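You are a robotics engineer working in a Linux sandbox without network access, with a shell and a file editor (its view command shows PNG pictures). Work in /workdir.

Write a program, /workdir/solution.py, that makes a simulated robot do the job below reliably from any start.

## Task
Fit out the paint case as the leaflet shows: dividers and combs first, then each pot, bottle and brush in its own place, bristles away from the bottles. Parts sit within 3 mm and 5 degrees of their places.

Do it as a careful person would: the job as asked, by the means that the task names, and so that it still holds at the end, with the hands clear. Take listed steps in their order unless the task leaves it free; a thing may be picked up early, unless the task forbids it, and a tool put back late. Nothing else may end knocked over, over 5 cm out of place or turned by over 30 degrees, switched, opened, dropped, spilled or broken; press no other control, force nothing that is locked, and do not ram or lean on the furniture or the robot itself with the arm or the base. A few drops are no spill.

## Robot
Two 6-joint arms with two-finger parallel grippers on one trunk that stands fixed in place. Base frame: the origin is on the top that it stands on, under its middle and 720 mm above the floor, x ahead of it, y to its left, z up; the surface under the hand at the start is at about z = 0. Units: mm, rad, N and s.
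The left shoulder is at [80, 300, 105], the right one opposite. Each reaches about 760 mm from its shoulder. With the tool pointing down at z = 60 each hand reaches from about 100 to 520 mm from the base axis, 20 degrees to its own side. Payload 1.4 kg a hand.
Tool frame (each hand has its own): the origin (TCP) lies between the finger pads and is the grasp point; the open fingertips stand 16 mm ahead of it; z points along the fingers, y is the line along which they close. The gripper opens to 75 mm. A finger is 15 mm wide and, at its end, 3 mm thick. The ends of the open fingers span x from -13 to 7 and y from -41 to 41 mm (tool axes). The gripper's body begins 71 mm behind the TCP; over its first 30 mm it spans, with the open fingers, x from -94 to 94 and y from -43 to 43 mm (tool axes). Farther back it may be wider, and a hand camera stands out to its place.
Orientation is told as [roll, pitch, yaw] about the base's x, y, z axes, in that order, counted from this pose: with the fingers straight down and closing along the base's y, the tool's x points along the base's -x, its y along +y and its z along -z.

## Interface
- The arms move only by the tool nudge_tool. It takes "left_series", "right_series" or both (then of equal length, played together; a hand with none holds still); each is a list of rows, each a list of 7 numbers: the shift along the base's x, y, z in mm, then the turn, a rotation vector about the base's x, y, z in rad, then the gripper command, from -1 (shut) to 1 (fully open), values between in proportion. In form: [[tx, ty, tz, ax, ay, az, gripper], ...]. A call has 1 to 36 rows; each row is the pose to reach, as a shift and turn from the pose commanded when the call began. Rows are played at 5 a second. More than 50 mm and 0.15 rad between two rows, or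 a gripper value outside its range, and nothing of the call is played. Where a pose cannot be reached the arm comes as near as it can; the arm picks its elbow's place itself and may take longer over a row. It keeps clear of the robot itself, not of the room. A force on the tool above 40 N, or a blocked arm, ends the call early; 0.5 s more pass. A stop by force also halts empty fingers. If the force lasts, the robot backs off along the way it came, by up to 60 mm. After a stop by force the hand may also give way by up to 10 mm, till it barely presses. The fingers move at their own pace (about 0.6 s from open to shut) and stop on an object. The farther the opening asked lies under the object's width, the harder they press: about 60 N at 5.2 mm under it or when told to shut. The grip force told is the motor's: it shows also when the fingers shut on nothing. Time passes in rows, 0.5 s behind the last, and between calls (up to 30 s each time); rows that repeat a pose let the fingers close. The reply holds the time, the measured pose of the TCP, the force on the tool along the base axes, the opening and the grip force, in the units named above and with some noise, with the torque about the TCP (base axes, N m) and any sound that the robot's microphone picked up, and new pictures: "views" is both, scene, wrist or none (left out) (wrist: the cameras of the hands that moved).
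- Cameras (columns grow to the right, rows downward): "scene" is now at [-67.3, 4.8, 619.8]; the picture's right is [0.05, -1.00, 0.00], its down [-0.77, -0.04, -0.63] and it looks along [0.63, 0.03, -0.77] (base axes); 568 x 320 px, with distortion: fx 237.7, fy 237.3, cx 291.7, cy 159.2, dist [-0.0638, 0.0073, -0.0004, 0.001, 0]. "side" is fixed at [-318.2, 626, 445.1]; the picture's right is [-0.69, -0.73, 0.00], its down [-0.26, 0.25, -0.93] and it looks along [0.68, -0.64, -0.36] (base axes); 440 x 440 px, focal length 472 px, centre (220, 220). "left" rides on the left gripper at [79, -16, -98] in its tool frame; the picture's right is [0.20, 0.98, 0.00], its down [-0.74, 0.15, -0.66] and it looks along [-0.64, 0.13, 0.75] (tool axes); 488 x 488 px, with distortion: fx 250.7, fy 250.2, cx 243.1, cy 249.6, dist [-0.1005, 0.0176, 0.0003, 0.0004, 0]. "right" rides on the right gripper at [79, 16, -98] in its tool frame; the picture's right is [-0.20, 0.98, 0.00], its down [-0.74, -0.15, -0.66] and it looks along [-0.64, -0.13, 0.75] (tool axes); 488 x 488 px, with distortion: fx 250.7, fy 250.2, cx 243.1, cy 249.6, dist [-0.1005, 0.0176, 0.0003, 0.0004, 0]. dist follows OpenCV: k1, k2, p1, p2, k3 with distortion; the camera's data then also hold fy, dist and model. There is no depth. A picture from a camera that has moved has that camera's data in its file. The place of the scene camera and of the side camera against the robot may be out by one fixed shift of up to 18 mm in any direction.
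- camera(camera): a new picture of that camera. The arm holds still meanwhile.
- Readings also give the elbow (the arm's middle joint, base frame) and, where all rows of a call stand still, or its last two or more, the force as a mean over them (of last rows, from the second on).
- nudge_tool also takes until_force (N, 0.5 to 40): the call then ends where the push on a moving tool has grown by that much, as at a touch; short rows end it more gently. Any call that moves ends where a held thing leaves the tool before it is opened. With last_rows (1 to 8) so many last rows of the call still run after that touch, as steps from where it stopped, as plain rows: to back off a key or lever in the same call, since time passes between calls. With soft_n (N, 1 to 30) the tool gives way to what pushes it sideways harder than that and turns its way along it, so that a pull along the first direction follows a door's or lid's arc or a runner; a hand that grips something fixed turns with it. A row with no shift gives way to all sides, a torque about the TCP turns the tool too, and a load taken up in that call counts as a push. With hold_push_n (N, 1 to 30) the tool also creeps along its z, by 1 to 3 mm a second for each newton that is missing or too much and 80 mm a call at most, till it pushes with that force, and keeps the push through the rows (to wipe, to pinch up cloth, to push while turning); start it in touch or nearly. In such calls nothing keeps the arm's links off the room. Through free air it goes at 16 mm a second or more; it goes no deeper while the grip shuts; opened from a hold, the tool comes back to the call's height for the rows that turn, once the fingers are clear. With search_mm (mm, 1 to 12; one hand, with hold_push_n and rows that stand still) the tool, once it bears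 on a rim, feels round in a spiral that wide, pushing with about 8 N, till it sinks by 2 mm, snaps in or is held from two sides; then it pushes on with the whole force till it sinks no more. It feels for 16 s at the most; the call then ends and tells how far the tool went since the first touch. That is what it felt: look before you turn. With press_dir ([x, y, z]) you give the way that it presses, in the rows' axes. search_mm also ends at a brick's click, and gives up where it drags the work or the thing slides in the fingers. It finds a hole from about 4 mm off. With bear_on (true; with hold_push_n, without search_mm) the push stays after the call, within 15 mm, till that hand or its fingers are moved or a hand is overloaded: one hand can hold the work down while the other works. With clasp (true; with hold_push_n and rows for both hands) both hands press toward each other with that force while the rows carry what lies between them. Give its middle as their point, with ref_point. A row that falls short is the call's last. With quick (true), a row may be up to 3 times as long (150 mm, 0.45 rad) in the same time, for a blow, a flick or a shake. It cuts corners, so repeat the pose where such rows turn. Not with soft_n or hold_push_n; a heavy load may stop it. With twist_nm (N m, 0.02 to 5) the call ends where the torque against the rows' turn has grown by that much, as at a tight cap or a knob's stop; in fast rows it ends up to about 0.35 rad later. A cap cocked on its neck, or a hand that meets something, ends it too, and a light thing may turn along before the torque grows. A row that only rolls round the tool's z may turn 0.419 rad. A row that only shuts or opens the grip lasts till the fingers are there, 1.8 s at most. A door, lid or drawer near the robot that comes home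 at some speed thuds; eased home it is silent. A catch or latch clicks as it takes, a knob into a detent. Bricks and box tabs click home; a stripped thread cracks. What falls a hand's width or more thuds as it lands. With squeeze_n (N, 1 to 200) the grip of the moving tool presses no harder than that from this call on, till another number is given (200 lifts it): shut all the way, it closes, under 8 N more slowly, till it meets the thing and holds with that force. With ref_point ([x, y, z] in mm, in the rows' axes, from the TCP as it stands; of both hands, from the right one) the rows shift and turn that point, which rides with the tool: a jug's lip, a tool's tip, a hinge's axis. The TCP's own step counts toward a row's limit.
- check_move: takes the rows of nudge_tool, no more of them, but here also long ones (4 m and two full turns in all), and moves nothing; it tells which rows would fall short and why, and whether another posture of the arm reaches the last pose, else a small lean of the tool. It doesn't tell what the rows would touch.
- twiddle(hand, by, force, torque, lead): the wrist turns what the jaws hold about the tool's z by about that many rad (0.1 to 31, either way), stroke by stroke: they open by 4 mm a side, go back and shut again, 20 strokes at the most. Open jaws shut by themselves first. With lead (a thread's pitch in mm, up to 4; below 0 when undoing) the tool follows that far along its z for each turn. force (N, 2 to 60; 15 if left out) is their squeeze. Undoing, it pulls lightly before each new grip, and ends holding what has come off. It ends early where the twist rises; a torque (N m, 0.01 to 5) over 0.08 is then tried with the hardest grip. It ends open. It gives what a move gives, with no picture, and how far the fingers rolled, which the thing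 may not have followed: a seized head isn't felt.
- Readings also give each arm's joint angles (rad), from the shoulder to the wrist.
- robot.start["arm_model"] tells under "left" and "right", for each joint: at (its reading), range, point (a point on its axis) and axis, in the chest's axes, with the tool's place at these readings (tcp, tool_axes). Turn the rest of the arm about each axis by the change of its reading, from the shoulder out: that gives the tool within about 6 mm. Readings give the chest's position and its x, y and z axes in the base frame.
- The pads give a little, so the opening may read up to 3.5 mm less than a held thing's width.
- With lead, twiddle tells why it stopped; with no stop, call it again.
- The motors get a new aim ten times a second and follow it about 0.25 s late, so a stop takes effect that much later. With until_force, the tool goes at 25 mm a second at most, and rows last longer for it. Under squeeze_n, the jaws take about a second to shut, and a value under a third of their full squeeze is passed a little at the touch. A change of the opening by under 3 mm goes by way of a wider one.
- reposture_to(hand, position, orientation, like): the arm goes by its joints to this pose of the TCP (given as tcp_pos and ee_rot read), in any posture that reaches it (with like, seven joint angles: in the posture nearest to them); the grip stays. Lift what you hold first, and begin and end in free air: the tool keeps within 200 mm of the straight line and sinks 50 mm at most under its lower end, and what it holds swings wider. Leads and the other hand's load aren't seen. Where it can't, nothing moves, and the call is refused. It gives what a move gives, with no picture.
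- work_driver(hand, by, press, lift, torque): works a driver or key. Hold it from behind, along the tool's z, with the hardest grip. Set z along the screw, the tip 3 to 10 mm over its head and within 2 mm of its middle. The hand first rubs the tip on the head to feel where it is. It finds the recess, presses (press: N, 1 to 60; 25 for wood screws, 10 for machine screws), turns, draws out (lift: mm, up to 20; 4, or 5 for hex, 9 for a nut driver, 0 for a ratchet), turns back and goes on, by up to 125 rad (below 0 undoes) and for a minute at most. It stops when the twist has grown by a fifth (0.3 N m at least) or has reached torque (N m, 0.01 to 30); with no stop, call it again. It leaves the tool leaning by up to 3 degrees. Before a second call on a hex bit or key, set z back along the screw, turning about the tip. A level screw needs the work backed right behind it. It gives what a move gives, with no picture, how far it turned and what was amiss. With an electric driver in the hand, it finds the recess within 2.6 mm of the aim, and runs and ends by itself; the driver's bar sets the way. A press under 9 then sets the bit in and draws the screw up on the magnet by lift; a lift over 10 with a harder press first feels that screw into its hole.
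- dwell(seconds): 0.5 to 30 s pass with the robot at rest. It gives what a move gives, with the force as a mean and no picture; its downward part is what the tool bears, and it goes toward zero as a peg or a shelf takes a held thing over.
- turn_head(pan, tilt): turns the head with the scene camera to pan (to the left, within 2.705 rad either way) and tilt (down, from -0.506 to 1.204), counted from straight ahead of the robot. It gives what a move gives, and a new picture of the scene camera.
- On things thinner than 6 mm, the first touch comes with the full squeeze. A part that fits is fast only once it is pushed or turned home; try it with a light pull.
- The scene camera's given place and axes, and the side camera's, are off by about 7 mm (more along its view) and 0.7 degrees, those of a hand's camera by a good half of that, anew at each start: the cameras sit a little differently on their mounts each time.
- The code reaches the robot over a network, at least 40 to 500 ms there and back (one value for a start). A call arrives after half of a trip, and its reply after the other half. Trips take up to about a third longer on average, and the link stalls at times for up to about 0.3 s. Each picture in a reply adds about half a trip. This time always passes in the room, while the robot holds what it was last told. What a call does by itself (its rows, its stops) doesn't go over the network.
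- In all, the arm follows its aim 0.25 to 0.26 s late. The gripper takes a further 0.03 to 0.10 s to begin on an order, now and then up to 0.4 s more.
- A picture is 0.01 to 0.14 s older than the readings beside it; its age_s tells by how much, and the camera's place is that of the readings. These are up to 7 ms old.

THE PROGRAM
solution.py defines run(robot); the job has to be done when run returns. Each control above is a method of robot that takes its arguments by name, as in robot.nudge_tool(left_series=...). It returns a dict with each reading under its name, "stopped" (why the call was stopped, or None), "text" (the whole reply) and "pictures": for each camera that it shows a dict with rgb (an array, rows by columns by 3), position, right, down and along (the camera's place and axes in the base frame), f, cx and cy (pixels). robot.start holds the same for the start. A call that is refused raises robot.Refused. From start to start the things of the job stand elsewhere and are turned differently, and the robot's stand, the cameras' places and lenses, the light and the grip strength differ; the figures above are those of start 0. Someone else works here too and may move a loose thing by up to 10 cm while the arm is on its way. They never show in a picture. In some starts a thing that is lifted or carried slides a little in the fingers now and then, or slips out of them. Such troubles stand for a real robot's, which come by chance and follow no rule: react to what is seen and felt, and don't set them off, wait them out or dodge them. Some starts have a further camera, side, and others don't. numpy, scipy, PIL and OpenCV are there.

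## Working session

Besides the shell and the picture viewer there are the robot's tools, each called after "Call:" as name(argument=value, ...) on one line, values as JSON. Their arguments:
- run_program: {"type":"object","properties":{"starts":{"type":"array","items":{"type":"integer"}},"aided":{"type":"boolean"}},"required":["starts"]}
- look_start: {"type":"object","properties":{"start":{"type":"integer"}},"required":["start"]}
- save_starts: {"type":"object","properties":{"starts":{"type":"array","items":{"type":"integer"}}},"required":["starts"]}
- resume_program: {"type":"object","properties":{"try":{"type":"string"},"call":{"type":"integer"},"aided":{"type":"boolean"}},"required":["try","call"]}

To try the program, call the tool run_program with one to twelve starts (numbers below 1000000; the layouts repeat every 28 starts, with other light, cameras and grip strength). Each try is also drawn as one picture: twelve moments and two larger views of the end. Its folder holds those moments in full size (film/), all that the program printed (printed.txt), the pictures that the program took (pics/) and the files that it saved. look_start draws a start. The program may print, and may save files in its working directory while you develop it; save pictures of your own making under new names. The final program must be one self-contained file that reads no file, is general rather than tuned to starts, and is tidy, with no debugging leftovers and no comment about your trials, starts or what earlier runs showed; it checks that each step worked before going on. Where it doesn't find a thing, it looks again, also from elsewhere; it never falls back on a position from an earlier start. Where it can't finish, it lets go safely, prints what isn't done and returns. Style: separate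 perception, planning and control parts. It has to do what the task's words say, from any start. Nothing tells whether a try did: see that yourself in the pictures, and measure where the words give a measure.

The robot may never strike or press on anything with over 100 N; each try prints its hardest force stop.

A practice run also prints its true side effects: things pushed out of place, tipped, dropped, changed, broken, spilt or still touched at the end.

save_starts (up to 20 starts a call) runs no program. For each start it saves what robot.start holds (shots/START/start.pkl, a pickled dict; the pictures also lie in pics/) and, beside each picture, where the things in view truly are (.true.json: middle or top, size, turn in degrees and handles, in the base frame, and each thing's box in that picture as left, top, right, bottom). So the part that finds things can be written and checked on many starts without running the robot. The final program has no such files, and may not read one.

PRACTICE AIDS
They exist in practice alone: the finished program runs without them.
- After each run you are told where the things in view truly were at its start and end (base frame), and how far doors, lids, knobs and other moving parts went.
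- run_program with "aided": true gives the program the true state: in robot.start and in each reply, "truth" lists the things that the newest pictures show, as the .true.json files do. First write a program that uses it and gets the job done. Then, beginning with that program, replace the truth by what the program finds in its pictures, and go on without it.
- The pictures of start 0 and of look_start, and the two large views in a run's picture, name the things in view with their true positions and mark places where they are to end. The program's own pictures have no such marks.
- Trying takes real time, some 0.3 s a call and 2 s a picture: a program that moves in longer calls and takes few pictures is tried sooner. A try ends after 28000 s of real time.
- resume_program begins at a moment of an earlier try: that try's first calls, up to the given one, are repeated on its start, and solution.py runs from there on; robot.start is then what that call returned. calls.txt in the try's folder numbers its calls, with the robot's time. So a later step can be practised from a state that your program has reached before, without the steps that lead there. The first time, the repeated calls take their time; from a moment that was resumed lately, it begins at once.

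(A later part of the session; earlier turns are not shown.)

```bash
cd /workdir && cat src/10* src/20* src/30* | head -c 29500
```

```text
"""Fits out the paint case: dividers, combs, pots, bottles and brushes.

Parts of the program:
  geometry    frames, the arm's kinematics and the shapes of the things
  perception  finds the things in pictures and calibrates the arms on the case
  planning    chooses hands, grips, viewpoints and clear paths
  control     moves the arms, grips, and feels the parts into their places
  job         the order of work, its checks and its second attempts

Units are mm, rad and N. Poses are 4 x 4 matrices. The case's frame has its origin
under its middle, x towards its back wall and y to the left.
"""
import collections
import contextlib
import copy
import functools
import itertools
import re

import cv2
import numpy as np
from scipy.optimize import least_squares
from scipy.sparse.csgraph import dijkstra
from scipy.spatial import ConvexHull, cKDTree
from scipy.spatial.transform import Rotation

# =============================================================================
# Geometry: frames
# =============================================================================

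X, Y, Z = np.eye(3)
SAME = np.eye(4)
RANDOM = np.random.default_rng(0)


def rot(vector):
    """The rotation matrix of a rotation vector."""
    return cv2.Rodrigues(np.asarray(vector, float))[0]


def rotvec(matrix):
    return Rotation.from_matrix(matrix[:3, :3]).as_rotvec()


def frame(position=(0, 0, 0), rotation=np.eye(3)):
    pose = np.eye(4)
    pose[:3, :3], pose[:3, 3] = rotation, position
    return pose


def planar(x, y, yaw=0.0, z=0.0):
    return frame((x, y, z), rot(yaw * Z))


def heading(pose):
    return np.arctan2(pose[1, 0] - pose[0, 1], pose[0, 0] + pose[1, 1])


def inverse(pose):
    return frame(-pose[:3, :3].T @ pose[:3, 3], pose[:3, :3].T)


def apply(pose, points):
    return np.asarray(points) @ pose[:3, :3].T + pose[:3, 3]


def twist(motion, pivot=(0, 0, 0)):
    """A shift motion[:3] and a turn motion[3:] about the pivot."""
    turn = rot(motion[3:])
    return frame(np.add(pivot, motion[:3]) - turn @ pivot, turn)


def difference(a, b):
    """Shift and rotation vector that lead from pose a to pose b."""
    return np.r_[b[:3, 3] - a[:3, 3], rotvec(b[:3, :3] @ a[:3, :3].T)]


def between(a, b, share):
    return twist(difference(a, b) * share, a[:3, 3]) @ a


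def raised(pose, height):
    return frame(height * Z) @ pose


def levelled(pose, height):
    return planar(*pose[:2, 3], heading(pose), height)


def norm(vectors):
    return np.sqrt(np.square(vectors).sum(-1))


def unit(vectors):
    return vectors / np.maximum(norm(vectors), 1e-9)[..., None]


def from_line(points, a, b):
    """Distances from the line that runs from a to b."""
    share = np.clip((points - a) @ (b - a) / ((b - a) @ (b - a)), 0, 1)
    return norm(points - a - share[:, None] * (b - a))


def grid(*axes):
    return np.stack(np.meshgrid(*axes, indexing="ij"), -1).reshape(-1, len(axes)).astype(float)


def circle(count, phase=0.0):
    angles = phase + np.arange(count) * 2 * np.pi / count
    return np.c_[np.cos(angles), np.sin(angles), np.zeros(count)]


def spread(a, b, spacing):
    """Evenly spaced points on the line from a to b, short of its ends."""
    a, b = np.asarray(a, float), np.asarray(b, float)
    count = max(1, int(norm(b - a) / spacing))
    return a + (b - a) * ((np.arange(count) + 0.5) / count)[:, None]


# =============================================================================
# Geometry: the arms (the right one mirrors the left one)
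# =============================================================================

HANDS = ("left", "right")
MIRROR = {"left": np.eye(4), "right": np.diag([1.0, -1, 1, 1])}
ARM_BASE = np.array([60.0, 300, 105])
SHOULDER_OUT, UPPER_ARM, FOREARM, ELBOW_BEND, WRIST_LINK = 20.0, 264.0, 252.3, 0.24, 74.0
TCP_FROM_WRIST = np.array([44.0, 0, 166.3])
JOINT_RANGE = np.array([[-2.583, 3.019], [-1.536, 2.059], [0.3, 3.054],
                        [-1.536, 1.536], [0.035, 3.107], [-2.059, 2.059]])
JOINT_STIFFNESS = np.array([80.0, 80, 80, 10, 10, 10]) * 1000  # N mm / rad
JOINT_PLAY = np.array([4, 9, 5, 4.5, 5.5, 5.5]) / 1000  # how far friction lets a joint trail its aim
HOME = np.array([0, 0.45, 1.29, 1.41, np.pi / 2, 0])
FULL_OPENING = 75.0
POINTING_DOWN = np.diag([-1.0, 1, -1])
CAMERA_MOUNT = {"left": frame((78.62, -16.31, -97.6), rot((-0.5995, -0.4881, 1.3036))),
                "right": frame((78.62, 16.31, -97.6), rot((-0.5149, -0.6325, 1.6899)))}


def chain(q, hand):
    """The tool's pose, and a point on each joint's axis."""
    swing = rot(-q[0] * Z)
    pitch = np.cumsum(q[1:4]) - (0, ELBOW_BEND, 0)
    links = np.c_[np.sin(pitch), np.zeros(3), np.cos(pitch)] * [[UPPER_ARM], [FOREARM], [WRIST_LINK]]
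    joints = ARM_BASE + np.cumsum(np.vstack([0 * X, SHOULDER_OUT * X, links, 0 * X]), 0) @ swing.T
    turn = swing @ rot(pitch[2] * Y) @ rot((np.pi / 2 - q[4]) * X) @ rot(-q[5] * Z)
    mirror = MIRROR[hand]
    return mirror @ frame(joints[5] + turn @ TCP_FROM_WRIST, turn) @ mirror, apply(mirror, joints)


def forward(q, hand):
    return chain(q, hand)[0]


def jacobian(q, hand, point):
    """The motion of the tool about a point in its frame, for each joint."""
    here = forward(q, hand) @ frame(point)
    return np.array([difference(here, forward(q + 1e-4 * e, hand) @ frame(point)) for e in np.eye(6)]).T / 1e-4


def joint_angles(pose, hand):
    """The elbow-up posture for a tool pose, or None beyond the arm's length."""
    pose = MIRROR[hand] @ pose @ MIRROR[hand]
    across, along = pose[:3, 0], pose[:3, 2]
    wrist = pose[:3, 3] - pose[:3, :3] @ TCP_FROM_WRIST - ARM_BASE
    azimuth = np.arctan2(wrist[1], wrist[0])
    outward = np.array([np.cos(azimuth), np.sin(azimuth), 0])
    sideways = np.array([-outward[1], outward[0], 0])
    pitch = np.arctan2(along @ outward, along[2]) % (2 * np.pi)
    front = np.sin(pitch) * Z - np.cos(pitch) * outward
    u = wrist @ outward - SHOULDER_OUT - WRIST_LINK * np.sin(pitch)
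    v = wrist[2] - WRIST_LINK * np.cos(pitch)
    cosine = (u * u + v * v - UPPER_ARM ** 2 - FOREARM ** 2) / (2 * UPPER_ARM * FOREARM)
    if abs(cosine) >= 1:
        return None
    bend = np.arccos(cosine)
    shoulder = np.arctan2(u, v) - np.arctan2(FOREARM * np.sin(bend), UPPER_ARM + FOREARM * cosine)
    elbow = bend + ELBOW_BEND
    return np.array([-azimuth, shoulder, elbow, pitch - shoulder - elbow,
                     np.arccos(np.clip(-along @ sideways, -1, 1)),
                     np.arctan2(-pose[:3, 1] @ front, -across @ front)])


def joint_margin(q):
    return -1.0 if q is None else min((q - JOINT_RANGE[:, 0]).min(), (JOINT_RANGE[:, 1] - q).min())


def hand_pose(position, yaw=0.0, lean=0.0, roll=0.0):
    """A pose with the fingers down, leaning towards the direction yaw."""
    return frame(position, rot(yaw * Z) @ rot(-lean * Y) @ rot(roll * X) @ POINTING_DOWN)


# =============================================================================
# Geometry: shapes
# =============================================================================

BEVEL = 0.17  # how far inside its sharp edge a wooden edge shows


class Solid:
    """A union of convex pieces, each given by its corners."""

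    def __init__(self, corner_sets):
        self.corner_sets = [np.asarray(corners, float) for corners in corner_sets]
        faces = [np.unique(ConvexHull(corners).equations.round(6), axis=0) for corners in self.corner_sets]
        most = max(map(len, faces))
        self.planes = np.array([np.resize(planes, (most, 4)) for planes in faces])
        self.corners = np.vstack(self.corner_sets)
        low, high = self.corners.min(0), self.corners.max(0)
        self.middle, self.size = (low + high) / 2, high - low
        self.radius = norm(self.size) / 2
        self.paint, self.twins = {}, ()  # the twins are the colours of things of the same shape

    def painted(self, rule):
        """Colours the surface: rule is a colour's name, or gives one for each point (x, y, z)."""
        points = self.cloud(np.clip(self.radius / 12, 4, 20))
        names = np.array([rule if isinstance(rule, str) else rule(*point) for point in points])
        self.paint = {name: points[names == name] for name in dict.fromkeys(names) if name}
        return self

    def distance(self, points):
        """Distance from the surface, negative inside; it errs on the short side."""
        levels = self.planes[..., :3] @ points.T + self.planes[..., 3:]
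        return levels.max(1).min(0)

    def hides(self, eye, points, grow=-0.05):
        """Whether the solid, grown by so much, lies between the eye and each point."""
        rays, centre = points - eye, self.middle - eye
        hidden = centre @ centre - (rays @ centre) ** 2 / (rays * rays).sum(1) < (self.radius + 2 * grow + 1) ** 2
        if hidden.any():
            rate = self.planes[..., :3] @ rays[hidden].T
            room = grow - self.planes[..., :3] @ eye - self.planes[..., 3]
            reach = room[..., None] / np.where(np.abs(rate) < 1e-9, 1e-9, rate)
            enter = np.where(rate <= -1e-9, reach, -np.inf).max(1)
            leave = np.where(rate > -1e-9, reach, np.inf).min(1)
            hidden[hidden] = ((enter < leave) & (enter < 1) & (leave > 0)).any(0)
        return hidden

    def cloud(self, spacing):
        """Points that cover the edges and faces."""
        points = []
        for corners in self.corner_sets:
            for a, b, c in corners[ConvexHull(corners).simplices]:
                steps = int(max(norm(b - a), norm(c - a), norm(c - b)) / spacing * 1.5) + 1
                weights = grid(*[np.linspace(0, 1, steps + 1)] * 2)
                points.append(a + weights[weights.sum(1) < 1.001] @ (b - a, c - a))
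        points = np.vstack(points)
        points = np.vstack([self.corners, points[RANDOM.permutation(len(points))]])
        return points[np.unique(np.floor((points - self.middle) / spacing), axis=0, return_index=True)[1]]


class Blocks(Solid):
    """Boxes with boxes cut out of them, each as ((x0, x1), (y0, y1), (z0, z1))."""

    def __init__(self, boxes, cuts=(), rings=(), spacing=3.0):
        boxes, cuts = (np.array(b, float).reshape(-1, 3, 2) for b in (boxes, cuts))
        self.marks = [np.unique(np.r_[boxes[:, axis].ravel(), cuts[:, axis].ravel()]) for axis in range(3)]
        self.filled = np.zeros([len(marks) + 1 for marks in self.marks], bool)
        for group, value in ((boxes, True), (cuts, False)):
            for box in group:
                self.filled[tuple(slice(*(np.searchsorted(m, span) + 1)) for m, span in zip(self.marks, box))] = value
        super().__init__([grid(*box) for box in self._pieces()])
        rows = [(point, unit(b - a)) for a, b in self._edges() for point in spread(a, b, min(spacing, norm(b - a) / 4.5))]
        for x, y, z, radius in rings:
            rows += [((x, y, z) + radius * out, np.cross(Z, out)) for out in circle(36)]
        self.edge_points, self.edge_directions = np.array(rows).transpose(1, 0, 2)
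        inward = sum(np.outer(self.distance(self.edge_points + 0.1 * way) < 0, way) for way in grid(*[(-1, 1)] * 3))
        self.bevelled = self.edge_points + BEVEL * np.sign(inward)

    def _pieces(self):
        left = self.filled.copy()
        while left.any():
            low = np.array(np.unravel_index(left.argmax(), left.shape))
            high = low + 1
            for step in np.eye(3, dtype=int):
                while self.filled[tuple(map(slice, low, high + step))].all():
                    high = high + step
            left[tuple(map(slice, low, high))] = False
            yield [(marks[a - 1], marks[b - 1]) for marks, a, b in zip(self.marks, low, high)]

    def _edges(self):
        """The two ends of each edge: an odd number of the four cells round it is filled."""
        for a in range(3):
            b, c = (a + 1) % 3, (a + 2) % 3
            cells = self.filled.transpose(a, b, c)
            odd = cells[:, :-1, :-1] ^ cells[:, 1:, :-1] ^ cells[:, :-1, 1:] ^ cells[:, 1:, 1:]
            for j, k in np.ndindex(odd.shape[1:]):
                for ends in self.marks[a][np.flatnonzero(np.diff(odd[:, j, k]))].reshape(-1, 2):
                    edge = np.zeros((2, 3))
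                    edge[:, a], edge[:, b], edge[:, c] = ends, self.marks[b][j], self.marks[c][k]
                    yield edge

    def edges(self, eye):
        """Points and directions of the edges that the eye sees."""
        seen = ~self.hides(eye, self.edge_points)
        return self.bevelled[seen], self.edge_directions[seen]


class Turned(Solid):
    """A body of revolution, from convex runs of (radius, height), with the rings that show on it.

    Its axis is z, turned by the given rotation.
    """

    def __init__(self, runs, rings, turn=np.eye(3), spacing=2.5):
        super().__init__([np.vstack([r * circle(16) + z * Z for r, z in run]) @ turn.T for run in runs])
        self.runs, self.turn, self.spacing = runs, turn, spacing
        outward = [circle(max(40, int(2 * np.pi * radius / spacing))) for radius, _ in rings]
        self.ring_points = np.vstack([radius * out + z * Z for (radius, z), out in zip(rings, outward)])
        self.ring_directions = np.cross(Z, np.vstack(outward))

    def edges(self, eye):
        points, directions = [self.ring_points], [self.ring_directions]
        x, y, height = eye @ self.turn
        for run in self.runs:
            for (r0, z0), (r1, z1) in zip(run, run[1:]):
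                cosine = (r0 + (r1 - r0) / (z1 - z0) * (height - z0)) / max(np.hypot(x, y), 1e-6)
                for side in (-1, 1) if abs(cosine) < 1 else ():
                    out = circle(1, np.arctan2(y, x) + side * np.arccos(cosine))[0]
                    a, b = r0 * out + z0 * Z, r1 * out + z1 * Z
                    points.append(spread(a, b, self.spacing))
                    directions.append(np.tile(unit(b - a), (len(points[-1]), 1)))
        points, directions = np.vstack(points) @ self.turn.T, np.vstack(directions) @ self.turn.T
        seen = ~self.hides(eye, points)
        return points[seen], directions[seen]


class Group:
    """Several shapes, each with its pose, taken as one."""

    def __init__(self, members):
        self.members = members
        self.corner_sets = [apply(pose, corners) for shape, pose in members for corners in shape.corner_sets]
        low, high = np.vstack(self.corner_sets).min(0), np.vstack(self.corner_sets).max(0)
        self.middle, self.size, self.radius = (low + high) / 2, high - low, norm(high - low) / 2
        self.paint, self.twins = {}, ()
        for shape, pose in members:
            for name, points in shape.paint.items():
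                self.paint[name] = np.vstack([self.paint.get(name, np.zeros((0, 3))), apply(pose, points)])

    def hides(self, eye, points, grow=-0.05, but=None):
        hidden = np.zeros(len(points), bool)
        for shape, pose in (member for member in self.members if member is not but):
            back = inverse(pose)
            hidden[~hidden] = shape.hides(apply(back, eye), apply(back, points[~hidden]), grow)
        return hidden

    def edges(self, eye):
        points, directions = [], []
        for member in self.members:
            shape, pose = member
            own, along = shape.edges(apply(inverse(pose), eye))
            seen = ~self.hides(eye, apply(pose, own), -1.5 * BEVEL, but=member)
            points.append(apply(pose, own[seen]))
            directions.append(along[seen] @ pose[:3, :3].T)
        return np.vstack(points), np.vstack(directions)

# =============================================================================
# Geometry: the things of the job, and the robot's bulk
# =============================================================================

ANY = (-200, 200)
RIM, FLOOR, GROOVE_FLOOR, BLOCK_TOP = 44.0, 12.0, 5.0, 30.0
LONG_SLOT = 36.8
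CROSS_SLOTS = (90, 45, 0, -45, -90)
GROOVES = (60, -35)
POT_CELLS = {"red": 113.6, "orange": 67.5, "yellow": 22.5, "green": -22.5, "blue": -67.5, "purple": -113.6}
BOTTLE_HOLES = {"brown": -8.1, "oil": -59.1}
BRUSH_NOTCHES = {"black": 3, "blue": -21, "green": -45, "red": -69}


def about(middle, width):
    return middle - width / 2, middle + width / 2


def post(*levels):
    """An upright convex body from (x, y, z, radius) levels."""
    return np.vstack([(x, y, z) + radius * circle(12) for x, y, z, radius in levels])


CASE = Blocks([[(-95, 95), (-145, 145), (0, RIM)]],
              [[(-85, 85), (-88, 135), (FLOOR, 60)], [(17.8, 85), (-135, 135), (FLOOR, 60)],
               [(-85, 85), (-135, 135), (BLOCK_TOP, 60)], [about(LONG_SLOT, 5.8), (-139.4, 139.4), (FLOOR, 60)],
               *[[(17.8, 89.4), about(y, 5.8), (FLOOR, 60)] for y in CROSS_SLOTS],
               *[[(-81.4, 15.4), about(y, 12.8), (GROOVE_FLOOR, 60)] for y in GROOVES]],
              [(x, -111, BLOCK_TOP, 16.6) for x in BOTTLE_HOLES.values()]).painted("red wood")
LONG_DIVIDER = Blocks([[(-139, 139), (-2.5, 2.5), (0, 30)]],
                      [[about(x, 5.8), ANY, (14.6, 60)] for x in CROSS_SLOTS]).painted("pale wood")
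SHORT_DIVIDER = Blocks([[(-33.5, 33.5), (-2.5, 2.5), (0, 30)]],
                       [[about(-18.5, 5.8), ANY, (-9, 15.4)]], spacing=2).painted("pale wood")
COMB = Blocks([[(-48, 48), (-6, 6), (0, 30)]],
              [[about(x, 11), ANY, (21, 60)] for x in (-36, -12, 12, 36)], spacing=2.5).painted("dark wood")
STAND = Blocks([[(-30, 30), (-16, 16), (0, 13.5)]], [[ANY, (-3.4, 3.4), (5, 60)]]).painted("pale wood")
RACK_SLOTS = (72, 36, 0, -36, -72)
RACK = Blocks([[(-32, 32), (-84, 84), (0, 13.5)]],
              [[ANY, about(y, 6.8), (5, 60)] for y in RACK_SLOTS]).painted("wood")
BRUSH_SEATS = [planar(2.9, y, 0, 20) for y in (-54, -18, 18, 54)]
BRUSH_RACK = Blocks([[(-58.3, 41.5), (-68, 68), (0, 5)], *[[about(x, 10), (-68, 68), (0, 20)] for x in (-53.3, 36.5)]],
                    [[ANY, about(seat[1, 3], 10), (15.6, 60)] for seat in BRUSH_SEATS]).painted("wood")


def pot_shape(colour):
    shape = Turned([[(17.2, 0), (18.1, 2.5), (18.1, 41), (17.7, 43)], [(17.7, 43), (17.7, 55.5), (14.8, 56.4)]],
                   [(17.3, 0.4), (17.72, 43.3), (17.8, 55.5), (14.87, 56.45)])
    shape.twins = list(POT_CELLS)
    return shape.painted(lambda x, y, z: colour if z < 42 or np.hypot(x, y) < 14 else "black" if z > 44 else "")


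def bottle_shape(colour, cap):
    shape = Turned([[(15.2, 0), (16.1, 2.5), (16.1, 50), (7.6, 60)], [(10.4, 60), (10.4, 74)]],
                   [(15.4, 0.4), (10.45, 60.2), (10.5, 73.8)])
    return shape.painted(lambda x, y, z: cap if z > 61 else colour if z < 52 else "")


def brush_shape(colour=""):
    """Its axis is x, with the bristles towards +x."""
    neck = {"red": 1.4, "blue": 3.4, "black": 4.1}.get(colour, 2.8)
    shape = Turned([[(1.9, -95), (4.25, -72), (4.3, 49), (neck, 70)], [(neck, 70), (neck + 0.75, 78), (0.55, 95)]],
                   [(1.9, -95), (4.35, 44), (neck, 70)], turn=rot(np.pi / 2 * Y))
    return shape.painted(lambda x, y, z: colour if x < 42 else "pale wood" if 72 < x < 88 else "")


def leaflet_shape():
    """The leaning sheet, with the origin under the middle of its foot."""
    sheet = Blocks([[(0, 1.5), (-210, 210), (0, 297)]], spacing=8).painted("white")
    return Group([(sheet, frame(rotation=rot(0.436 * Y)))])


LEAFLET = leaflet_shape()
LEAFLET_ROOM = Solid([[(x, y, z) for y in (-210, 210) for x, z in ((0, 0), (126, 270), (200, 0), (200, 270))]])

FINGER_LEVELS = ((15.5, -4, 2.6), (-12, -26, 7.4), (-50, -48, 24), (-62, -52, 26))  # z, far x, thickness
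FINGERS = {side: Solid([[(x, side * y, z) for z, far, thick in levels for x in (far, 7) for y in (0, thick)]
                        for levels in (FINGER_LEVELS[:2], FINGER_LEVELS[1:])]) for side in (-1, 1)}
PALM = Solid([grid((-90, 9), (-48, 48), (-60, -85)), post((-44, 0, -85, 34), (-44, 0, -195, 34))])
TRUNK = Solid([post((0, 0, 0, 52), (0, 0, 50, 52), (0, 0, 105, 36)), post((0, 0, 100, 24), (-130, 0, 560, 24)),
               *[post((60, y, 0, 38), (60, y, 60, 38)) for y in (-300, 300)],
               *[grid((24, 96), about(y, 202), (0, 3)) for y in (-300, 300)]])
WALL = Solid([grid((660, 900), (-900, 900), (0, 900))])
NEXT_DOOR = Solid([grid((80, 400), (-1200, -610), (0, 280))])  # the next workplace's leaflet, from the case
SHOULDER, SHOULDER_ROOM = ({hand: Solid([post((60, y, 45, 55 + gap), (60, y, 165 + gap, 60 + gap))])
                            for hand, y in zip(HANDS, (300, -300))} for gap in (-6, 22))


def gripper_shape(opening):
    fingers = [(shape, frame(side * opening / 2 * Y)) for side, shape in FINGERS.items()]
    return Group([*fingers, (PALM, SAME)])


def arm_solids(hand, q, tool, opening):
    """The links, the camera and the gripper of an arm, each with its pose."""
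    joints = chain(q, hand)[1]
    ball = np.vstack([np.eye(3), -np.eye(3), unit(grid(*[(-1, 1)] * 3))])
    links = Solid([np.vstack([a + 48 * ball, b + 48 * ball]) for a, b in zip(joints[:4], joints[1:])])
    camera = Solid([np.vstack([end + 22 * ball for end in (CAMERA_MOUNT[hand][:3, 3], -110 * Z)])])
    return [(links, SAME), (camera, tool), *((shape, tool @ pose) for shape, pose in gripper_shape(opening).members)]


LYING = frame(rotation=rot(np.pi / 2 * Y))
ROLLED = [frame(rotation=rot(quarters * np.pi / 2 * X)) for quarters in (0, 1, -1, 2)]


class Thing:
    """Something on the table. Its seat is its pose in its holder (a thing or an arm), or in the world.

    It is sure once it has been seen from close by, till something tells otherwise.
    A part that has tumbled may lie any way up, and on anything.
    """

    def __init__(self, name, shape, turns=1, kind=""):
        self.name, self.shape, self.turns, self.kind = name, shape, turns, kind
        self.symmetries = [planar(0, 0, 2 * np.pi * k / turns) for k in range(turns)]
        if kind == "brush":
            self.symmetries = [frame(rotation=rot(roll * X)) for roll in (0, 0.2, -0.2, 0.4, -0.4)]
        self.round, self.flat = turns > 2, kind in ("long", "short", "comb")
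        self.attitudes = ROLLED if self.flat else [SAME, LYING][:1 + self.round]  # in which it can rest
        self.rest, self.bulk = -shape.corners[:, 2].min(), shape.cloud(8)
        self.holder = self.seat = None
        self.sure = self.tumbled = False

    @property
    def known(self):
        return self.seat is not None and (self.holder is None or self.holder.known)

    @property
    def pose(self):
        return self.seat if self.holder is None else self.holder.pose @ self.seat

    def resting(self, attitude, x, y, yaw):
        """Its pose as it rests on the table in an attitude, with its middle over (x, y)."""
        centred = attitude @ frame(-self.shape.middle)
        return planar(x, y, yaw, -apply(centred, self.shape.corners)[:, 2].min()) @ centred

    def fallen(self, pose):
        """Whether, in this pose, it is a part that doesn't stand upright on the table."""
        return bool(self.kind) and (pose[2, 2] < 0.95 or pose[2, 3] > self.rest + 9)

    def put(self, pose, holder=None):
        self.holder, self.seat = holder, pose if holder is None else inverse(holder.pose) @ pose


class Part(Thing):
    """A thing to be fitted.

    places: its pose in the case, or several to choose from. width: between the fingers, as it goes in.
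    grips: the points at which it may be gripped, with their costs.
    mouth: the height in the case of its origin as it begins to enter its place.
    """

    def __init__(self, name, kind, shape, places, turns, width, grips, mouth):
        super().__init__(name, shape, turns, kind)
        self.places, self.width, self.grips, self.mouth = places, width, grips, mouth
        self.gap = 10 if kind == "brush" else 14  # how much wider the fingers are as they come for it
        self.loose = kind in ("pot", "brush")  # its place leaves it more room than the job does
        self.place, self.fitted = places[0], False
        self.grip = None  # the tool's pose in its frame, as planned
        self.origin = None, None  # the holder and the seat that it was taken from
        self.trim = np.zeros(2)  # how far beside its place to aim

    def by_edges(self, grip):
        """Whether a grip takes the part by its top and its bottom."""
        return bool(self.flat or self.round) and abs(grip[2, 1]) > 0.7

    def span(self, grip):
        """Its width between the fingers."""
        return self.shape.size[2] if self.by_edges(grip) else self.width


def leaflet_parts():
    """The parts in the order of the leaflet's steps."""
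    across = np.pi / 2
    parts = [Part("long divider", "long", LONG_DIVIDER, [planar(LONG_SLOT, 0, across, FLOOR)], 2, 5,
                  {(x, 0, 28): 0.6 * (abs(x) > 45) for x in (-22.5, 22.5, -67.5, 67.5)}, RIM)]
    parts += [Part(f"short divider {k + 1}", "short", SHORT_DIVIDER,
                   [planar(LONG_SLOT + 18.5, y, 0, FLOOR) for y in CROSS_SLOTS], 1, 5, {(3, 0, 29): 0}, RIM)
              for k in range(5)]
    parts += [Part(f"comb {k + 1}", "comb", COMB, [planar(-33, y, 0, GROOVE_FLOOR) for y in GROOVES], 2, 12,
                   {(0, 0, 26): 0}, FLOOR) for k in range(2)]
    parts += [Part(f"{colour} pot", "pot", pot_shape(colour), [planar(62.1, y, 0, FLOOR)], 24, 36,
                   {(0, 0, 56): 0, (0, 0, 47): 0.8}, RIM)
              for colour, y in POT_CELLS.items()]
    parts += [Part(f"{colour} bottle", "bottle", bottle_shape(colour, cap), [planar(x, -111, 0, FLOOR)], 24, 32,
                   {(0, 0, 50): 0}, BLOCK_TOP) for (colour, x), cap in zip(BOTTLE_HOLES.items(), ("black", "white"))]
    parts += [Part(f"{colour} brush", "brush", brush_shape(colour), [planar(x, 23.5, across, 30.4)], 1, 8.8,
                   {(-10, 0, 8): 0, (14, 0, 8): 0.2, (-10, 0, 13): 2.5}, 37.0) for colour, x in BRUSH_NOTCHES.items()]
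    return parts
```

```bash
cd /workdir && cat src/70*
```

```text
# =============================================================================
# Control: one arm
# =============================================================================

class Trouble(Exception):
    """A step didn't work out."""


class Impasse(Trouble):
    """A step didn't work out, and is unlikely to as things stand."""


def camera_pose(picture):
    u, _, v = np.linalg.svd(np.array([picture["right"], picture["down"], picture["along"]]).T)
    return frame(picture["position"], u @ v)


SHAKE = np.array([12, 28, 24, 20, 20, 16]) / 1000
FADING = (1, -0.85, 0.7, -0.55, 0.4, -0.2, 0)


class Arm:
    """Moves by joint angles. Its joints are soft springs with friction.

    A fading shake frees them from the friction, and an aim beyond a contact gives a known force.
    """

    known = sure = True  # as the holder of a part

    def __init__(self, robot, hand):
        self.robot, self.hand, self.other = robot, hand, None
        self.calibration, self.base = Calibration(hand), apply(MIRROR[hand], ARM_BASE)
        self.read(robot.start)
        self.aim, self.opening = self.q, FULL_OPENING
        self.sag = np.zeros(6)  # aim less reading, in free air and without friction
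        self.snags = []  # postures in which something went wrong

    def read(self, reply):
        turn = Rotation.from_euler("xyz", reply[f"{self.hand}_ee_rot"]).as_matrix() @ POINTING_DOWN
        self.q = joint_angles(frame(reply[f"{self.hand}_tcp_pos"], turn), self.hand)
        if self.q is None:
            self.q = np.delete(reply[f"{self.hand}_joint angles"], 2)
        self.width = reply[f"{self.hand}_width"]

    @property
    def pose(self):
        return self.calibration.tool(self.q)

    def solids(self, q, opening):
        return arm_solids(self.hand, q, self.calibration.tool(q), opening)

    def joints(self, tool):
        q = self.calibration.joints(tool)
        if joint_margin(q) < 0.01:
            raise Trouble(f"the {self.hand} arm can't reach")
        return q

    def series(self, aims):
        """The rows that lead through aims, as an argument of the robot's calls."""
        here, grip = forward(self.aim, self.hand), 2 * self.opening / FULL_OPENING - 1
        return {f"{self.hand}_series": [[*difference(here, forward(q, self.hand)).tolist(), grip] for q in aims]}

    def play(self, aims):
        while len(aims):
            here = forward(self.aim, self.hand)
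            turns = [norm(difference(here, forward(q, self.hand))[3:]) for q in aims[:36]]
            count = min(len(turns), 1 + np.argmax(np.r_[turns, np.inf] > 1.2))
            try:
                reply = self.robot.nudge_tool(**self.series(aims[:count]))
            except self.robot.Refused as refusal:
                raise Trouble(f"a move of the {self.hand} arm was refused: {refusal}") from refusal
            self.read(reply)
            self.aim, aims = aims[count - 1], aims[count:]
            if reply["stopped"] or "out of reach" in reply["text"]:
                self.aim = self.q + self.sag
                raise Trouble(f"the {self.hand} arm was stopped: {reply['stopped'] or 'out of reach'}")

    def relax(self):
        """Makes the arm aim at where it is, so that it presses on nothing."""
        reply = self.robot.dwell(seconds=0.5)
        position, orientation, like = (reply[f"{self.hand}_{name}"] for name in ("tcp_pos", "ee_rot", "joint angles"))
        self.read(reply)
        with contextlib.suppress(self.robot.Refused):
            self.robot.reposture_to(hand=self.hand, position=position, orientation=orientation, like=like)
            self.aim, self.sag = self.q, np.zeros(6)

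    def admits(self, start, end):
        """Asks the robot whether the arm could go from one posture to another and shake there, clear of the body."""
        lead_in = np.linspace(self.q, start, 10)
        aims = np.vstack([lead_in, np.linspace(start, end, 6), end + np.outer((1.5, -1.5), self.swing(end))]) + self.sag
        short = re.search(r"fall short: row ([\d, ]+)", self.robot.check_move(**self.series(aims))["text"])
        return not short or int(short[1].split(",")[-1]) <= len(lead_in)

    def swing(self, aim):
        """A shake of all the joints that moves the fingertips as little as can be."""
        swings = grid(*[(-1, 1)] * 6) * SHAKE
        return swings[np.argmin(norm(swings @ jacobian(aim, self.hand, 25 * Z)[:3].T))]

    def travel(self, route):
        """Goes through postures in free air."""
        corners = [self.aim, *(q + self.sag for q in route)]
        aims = [q for a, b in zip(corners, corners[1:]) for q in steps_between(a, b, self.hand, 44, 0.135)]
        aims = np.array([self.aim, *aims, aims[-1], aims[-1]])
        self.play([*(aims[:-2] + 2 * aims[1:-1] + aims[2:]) / 4])
        for _ in range(3):
            if np.abs(route[-1] - self.q).max() < 0.06:
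                return
            self.play([self.aim] * 2)
        raise Trouble(f"the {self.hand} arm fell short")

    def line(self, tools, pace):
        """Aims that lead straight through poses, by pace mm a row."""
        corners = [forward(q, self.hand) for q in (self.aim, *(self.joints(tool) + self.sag for tool in tools))]
        aims = []
        for start, end in zip(corners, corners[1:]):
            motion = difference(start, end)
            count = int(max(norm(motion[:3]), 80 * norm(motion[3:])) / pace) + 1
            aims += [joint_angles(between(start, end, (k + 1) / count), self.hand) for k in range(count)]
        if any(q is None for q in aims):
            raise Trouble(f"the {self.hand} arm can't reach")
        return np.array(aims)

    def glide(self, *tools, pace=10.0, shake=False):
        """Goes straight through poses, with each aim ahead of its joint by the friction."""
        aims = self.line(tools, pace)
        leads = JOINT_PLAY * np.clip(np.diff(aims, axis=0, prepend=[self.aim]) / 0.003, -1, 1)
        ending = aims[-1] + np.outer(FADING, self.swing(aims[-1])) if shake else aims[-1:] + leads[-1]
        self.play([*(aims + leads), *ending])

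    def settle(self, *tools, within=(2, 2, 4), tries=3):
        """Brings the tool to a pose in free air, by way of others, and shakes it till it is within (x, y, z) of it."""
        for count in range(tries):
            self.glide(*tools, shake=True)
            tools, miss = tools[-1:], difference(tools[-1], self.pose)
            if norm(miss * (1, 1, 0.5, 50, 50, 50)) > 10:
                raise Trouble(f"something is in the {self.hand} hand's way")
            self.sag = self.sag + (self.aim - self.q - self.sag) / (count + 1.5)
            if norm(miss[:3] / within) < 1:
                break

    def work(self, *tools, pace=4.0, strength=0.7):
        """Goes straight through poses while shaking gently, so that a part in touch slides and doesn't jam."""
        aims = self.line(tools, pace)
        aims = np.vstack([aims, np.tile(aims[-1], (len(FADING) - 1, 1))])
        shares = np.r_[(-1.0) ** np.arange(len(aims) - len(FADING), 0, -1), FADING]
        self.play(aims + strength * np.outer(shares, self.swing(aims[-1])))

    def lower(self, tool, most=8):
        """Goes down to a pose, and beyond it till something bears the load."""
        for depth in range(2, most + 1, 3):
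            self.work(raised(tool, -depth))
            if self.pose[2, 3] - tool[2, 3] > 1.3 - depth:
                break

    def back_off(self, distance):
        """Draws the hand back along its fingers, or else up, as far as the arm can."""
        for goal in (backed_off(self.pose, distance), raised(self.pose, distance), raised(self.pose, distance / 2)):
            if joint_margin(self.calibration.joints(goal)) > 0.02:
                self.glide(goal, pace=12)
                return

    def open_to(self, opening):
        self.opening = opening
        self.play([self.aim] * 2)

    def picture(self):
        """A picture from the hand, once the links have stopped swaying."""
        self.read(self.robot.dwell(seconds=0.5))
        return self.robot.camera(camera=self.hand)["pictures"][self.hand]

    def look(self):
        picture = self.picture()
        return View(picture, self.pose @ self.calibration.mount, [(gripper_shape(self.width), self.pose)])
```

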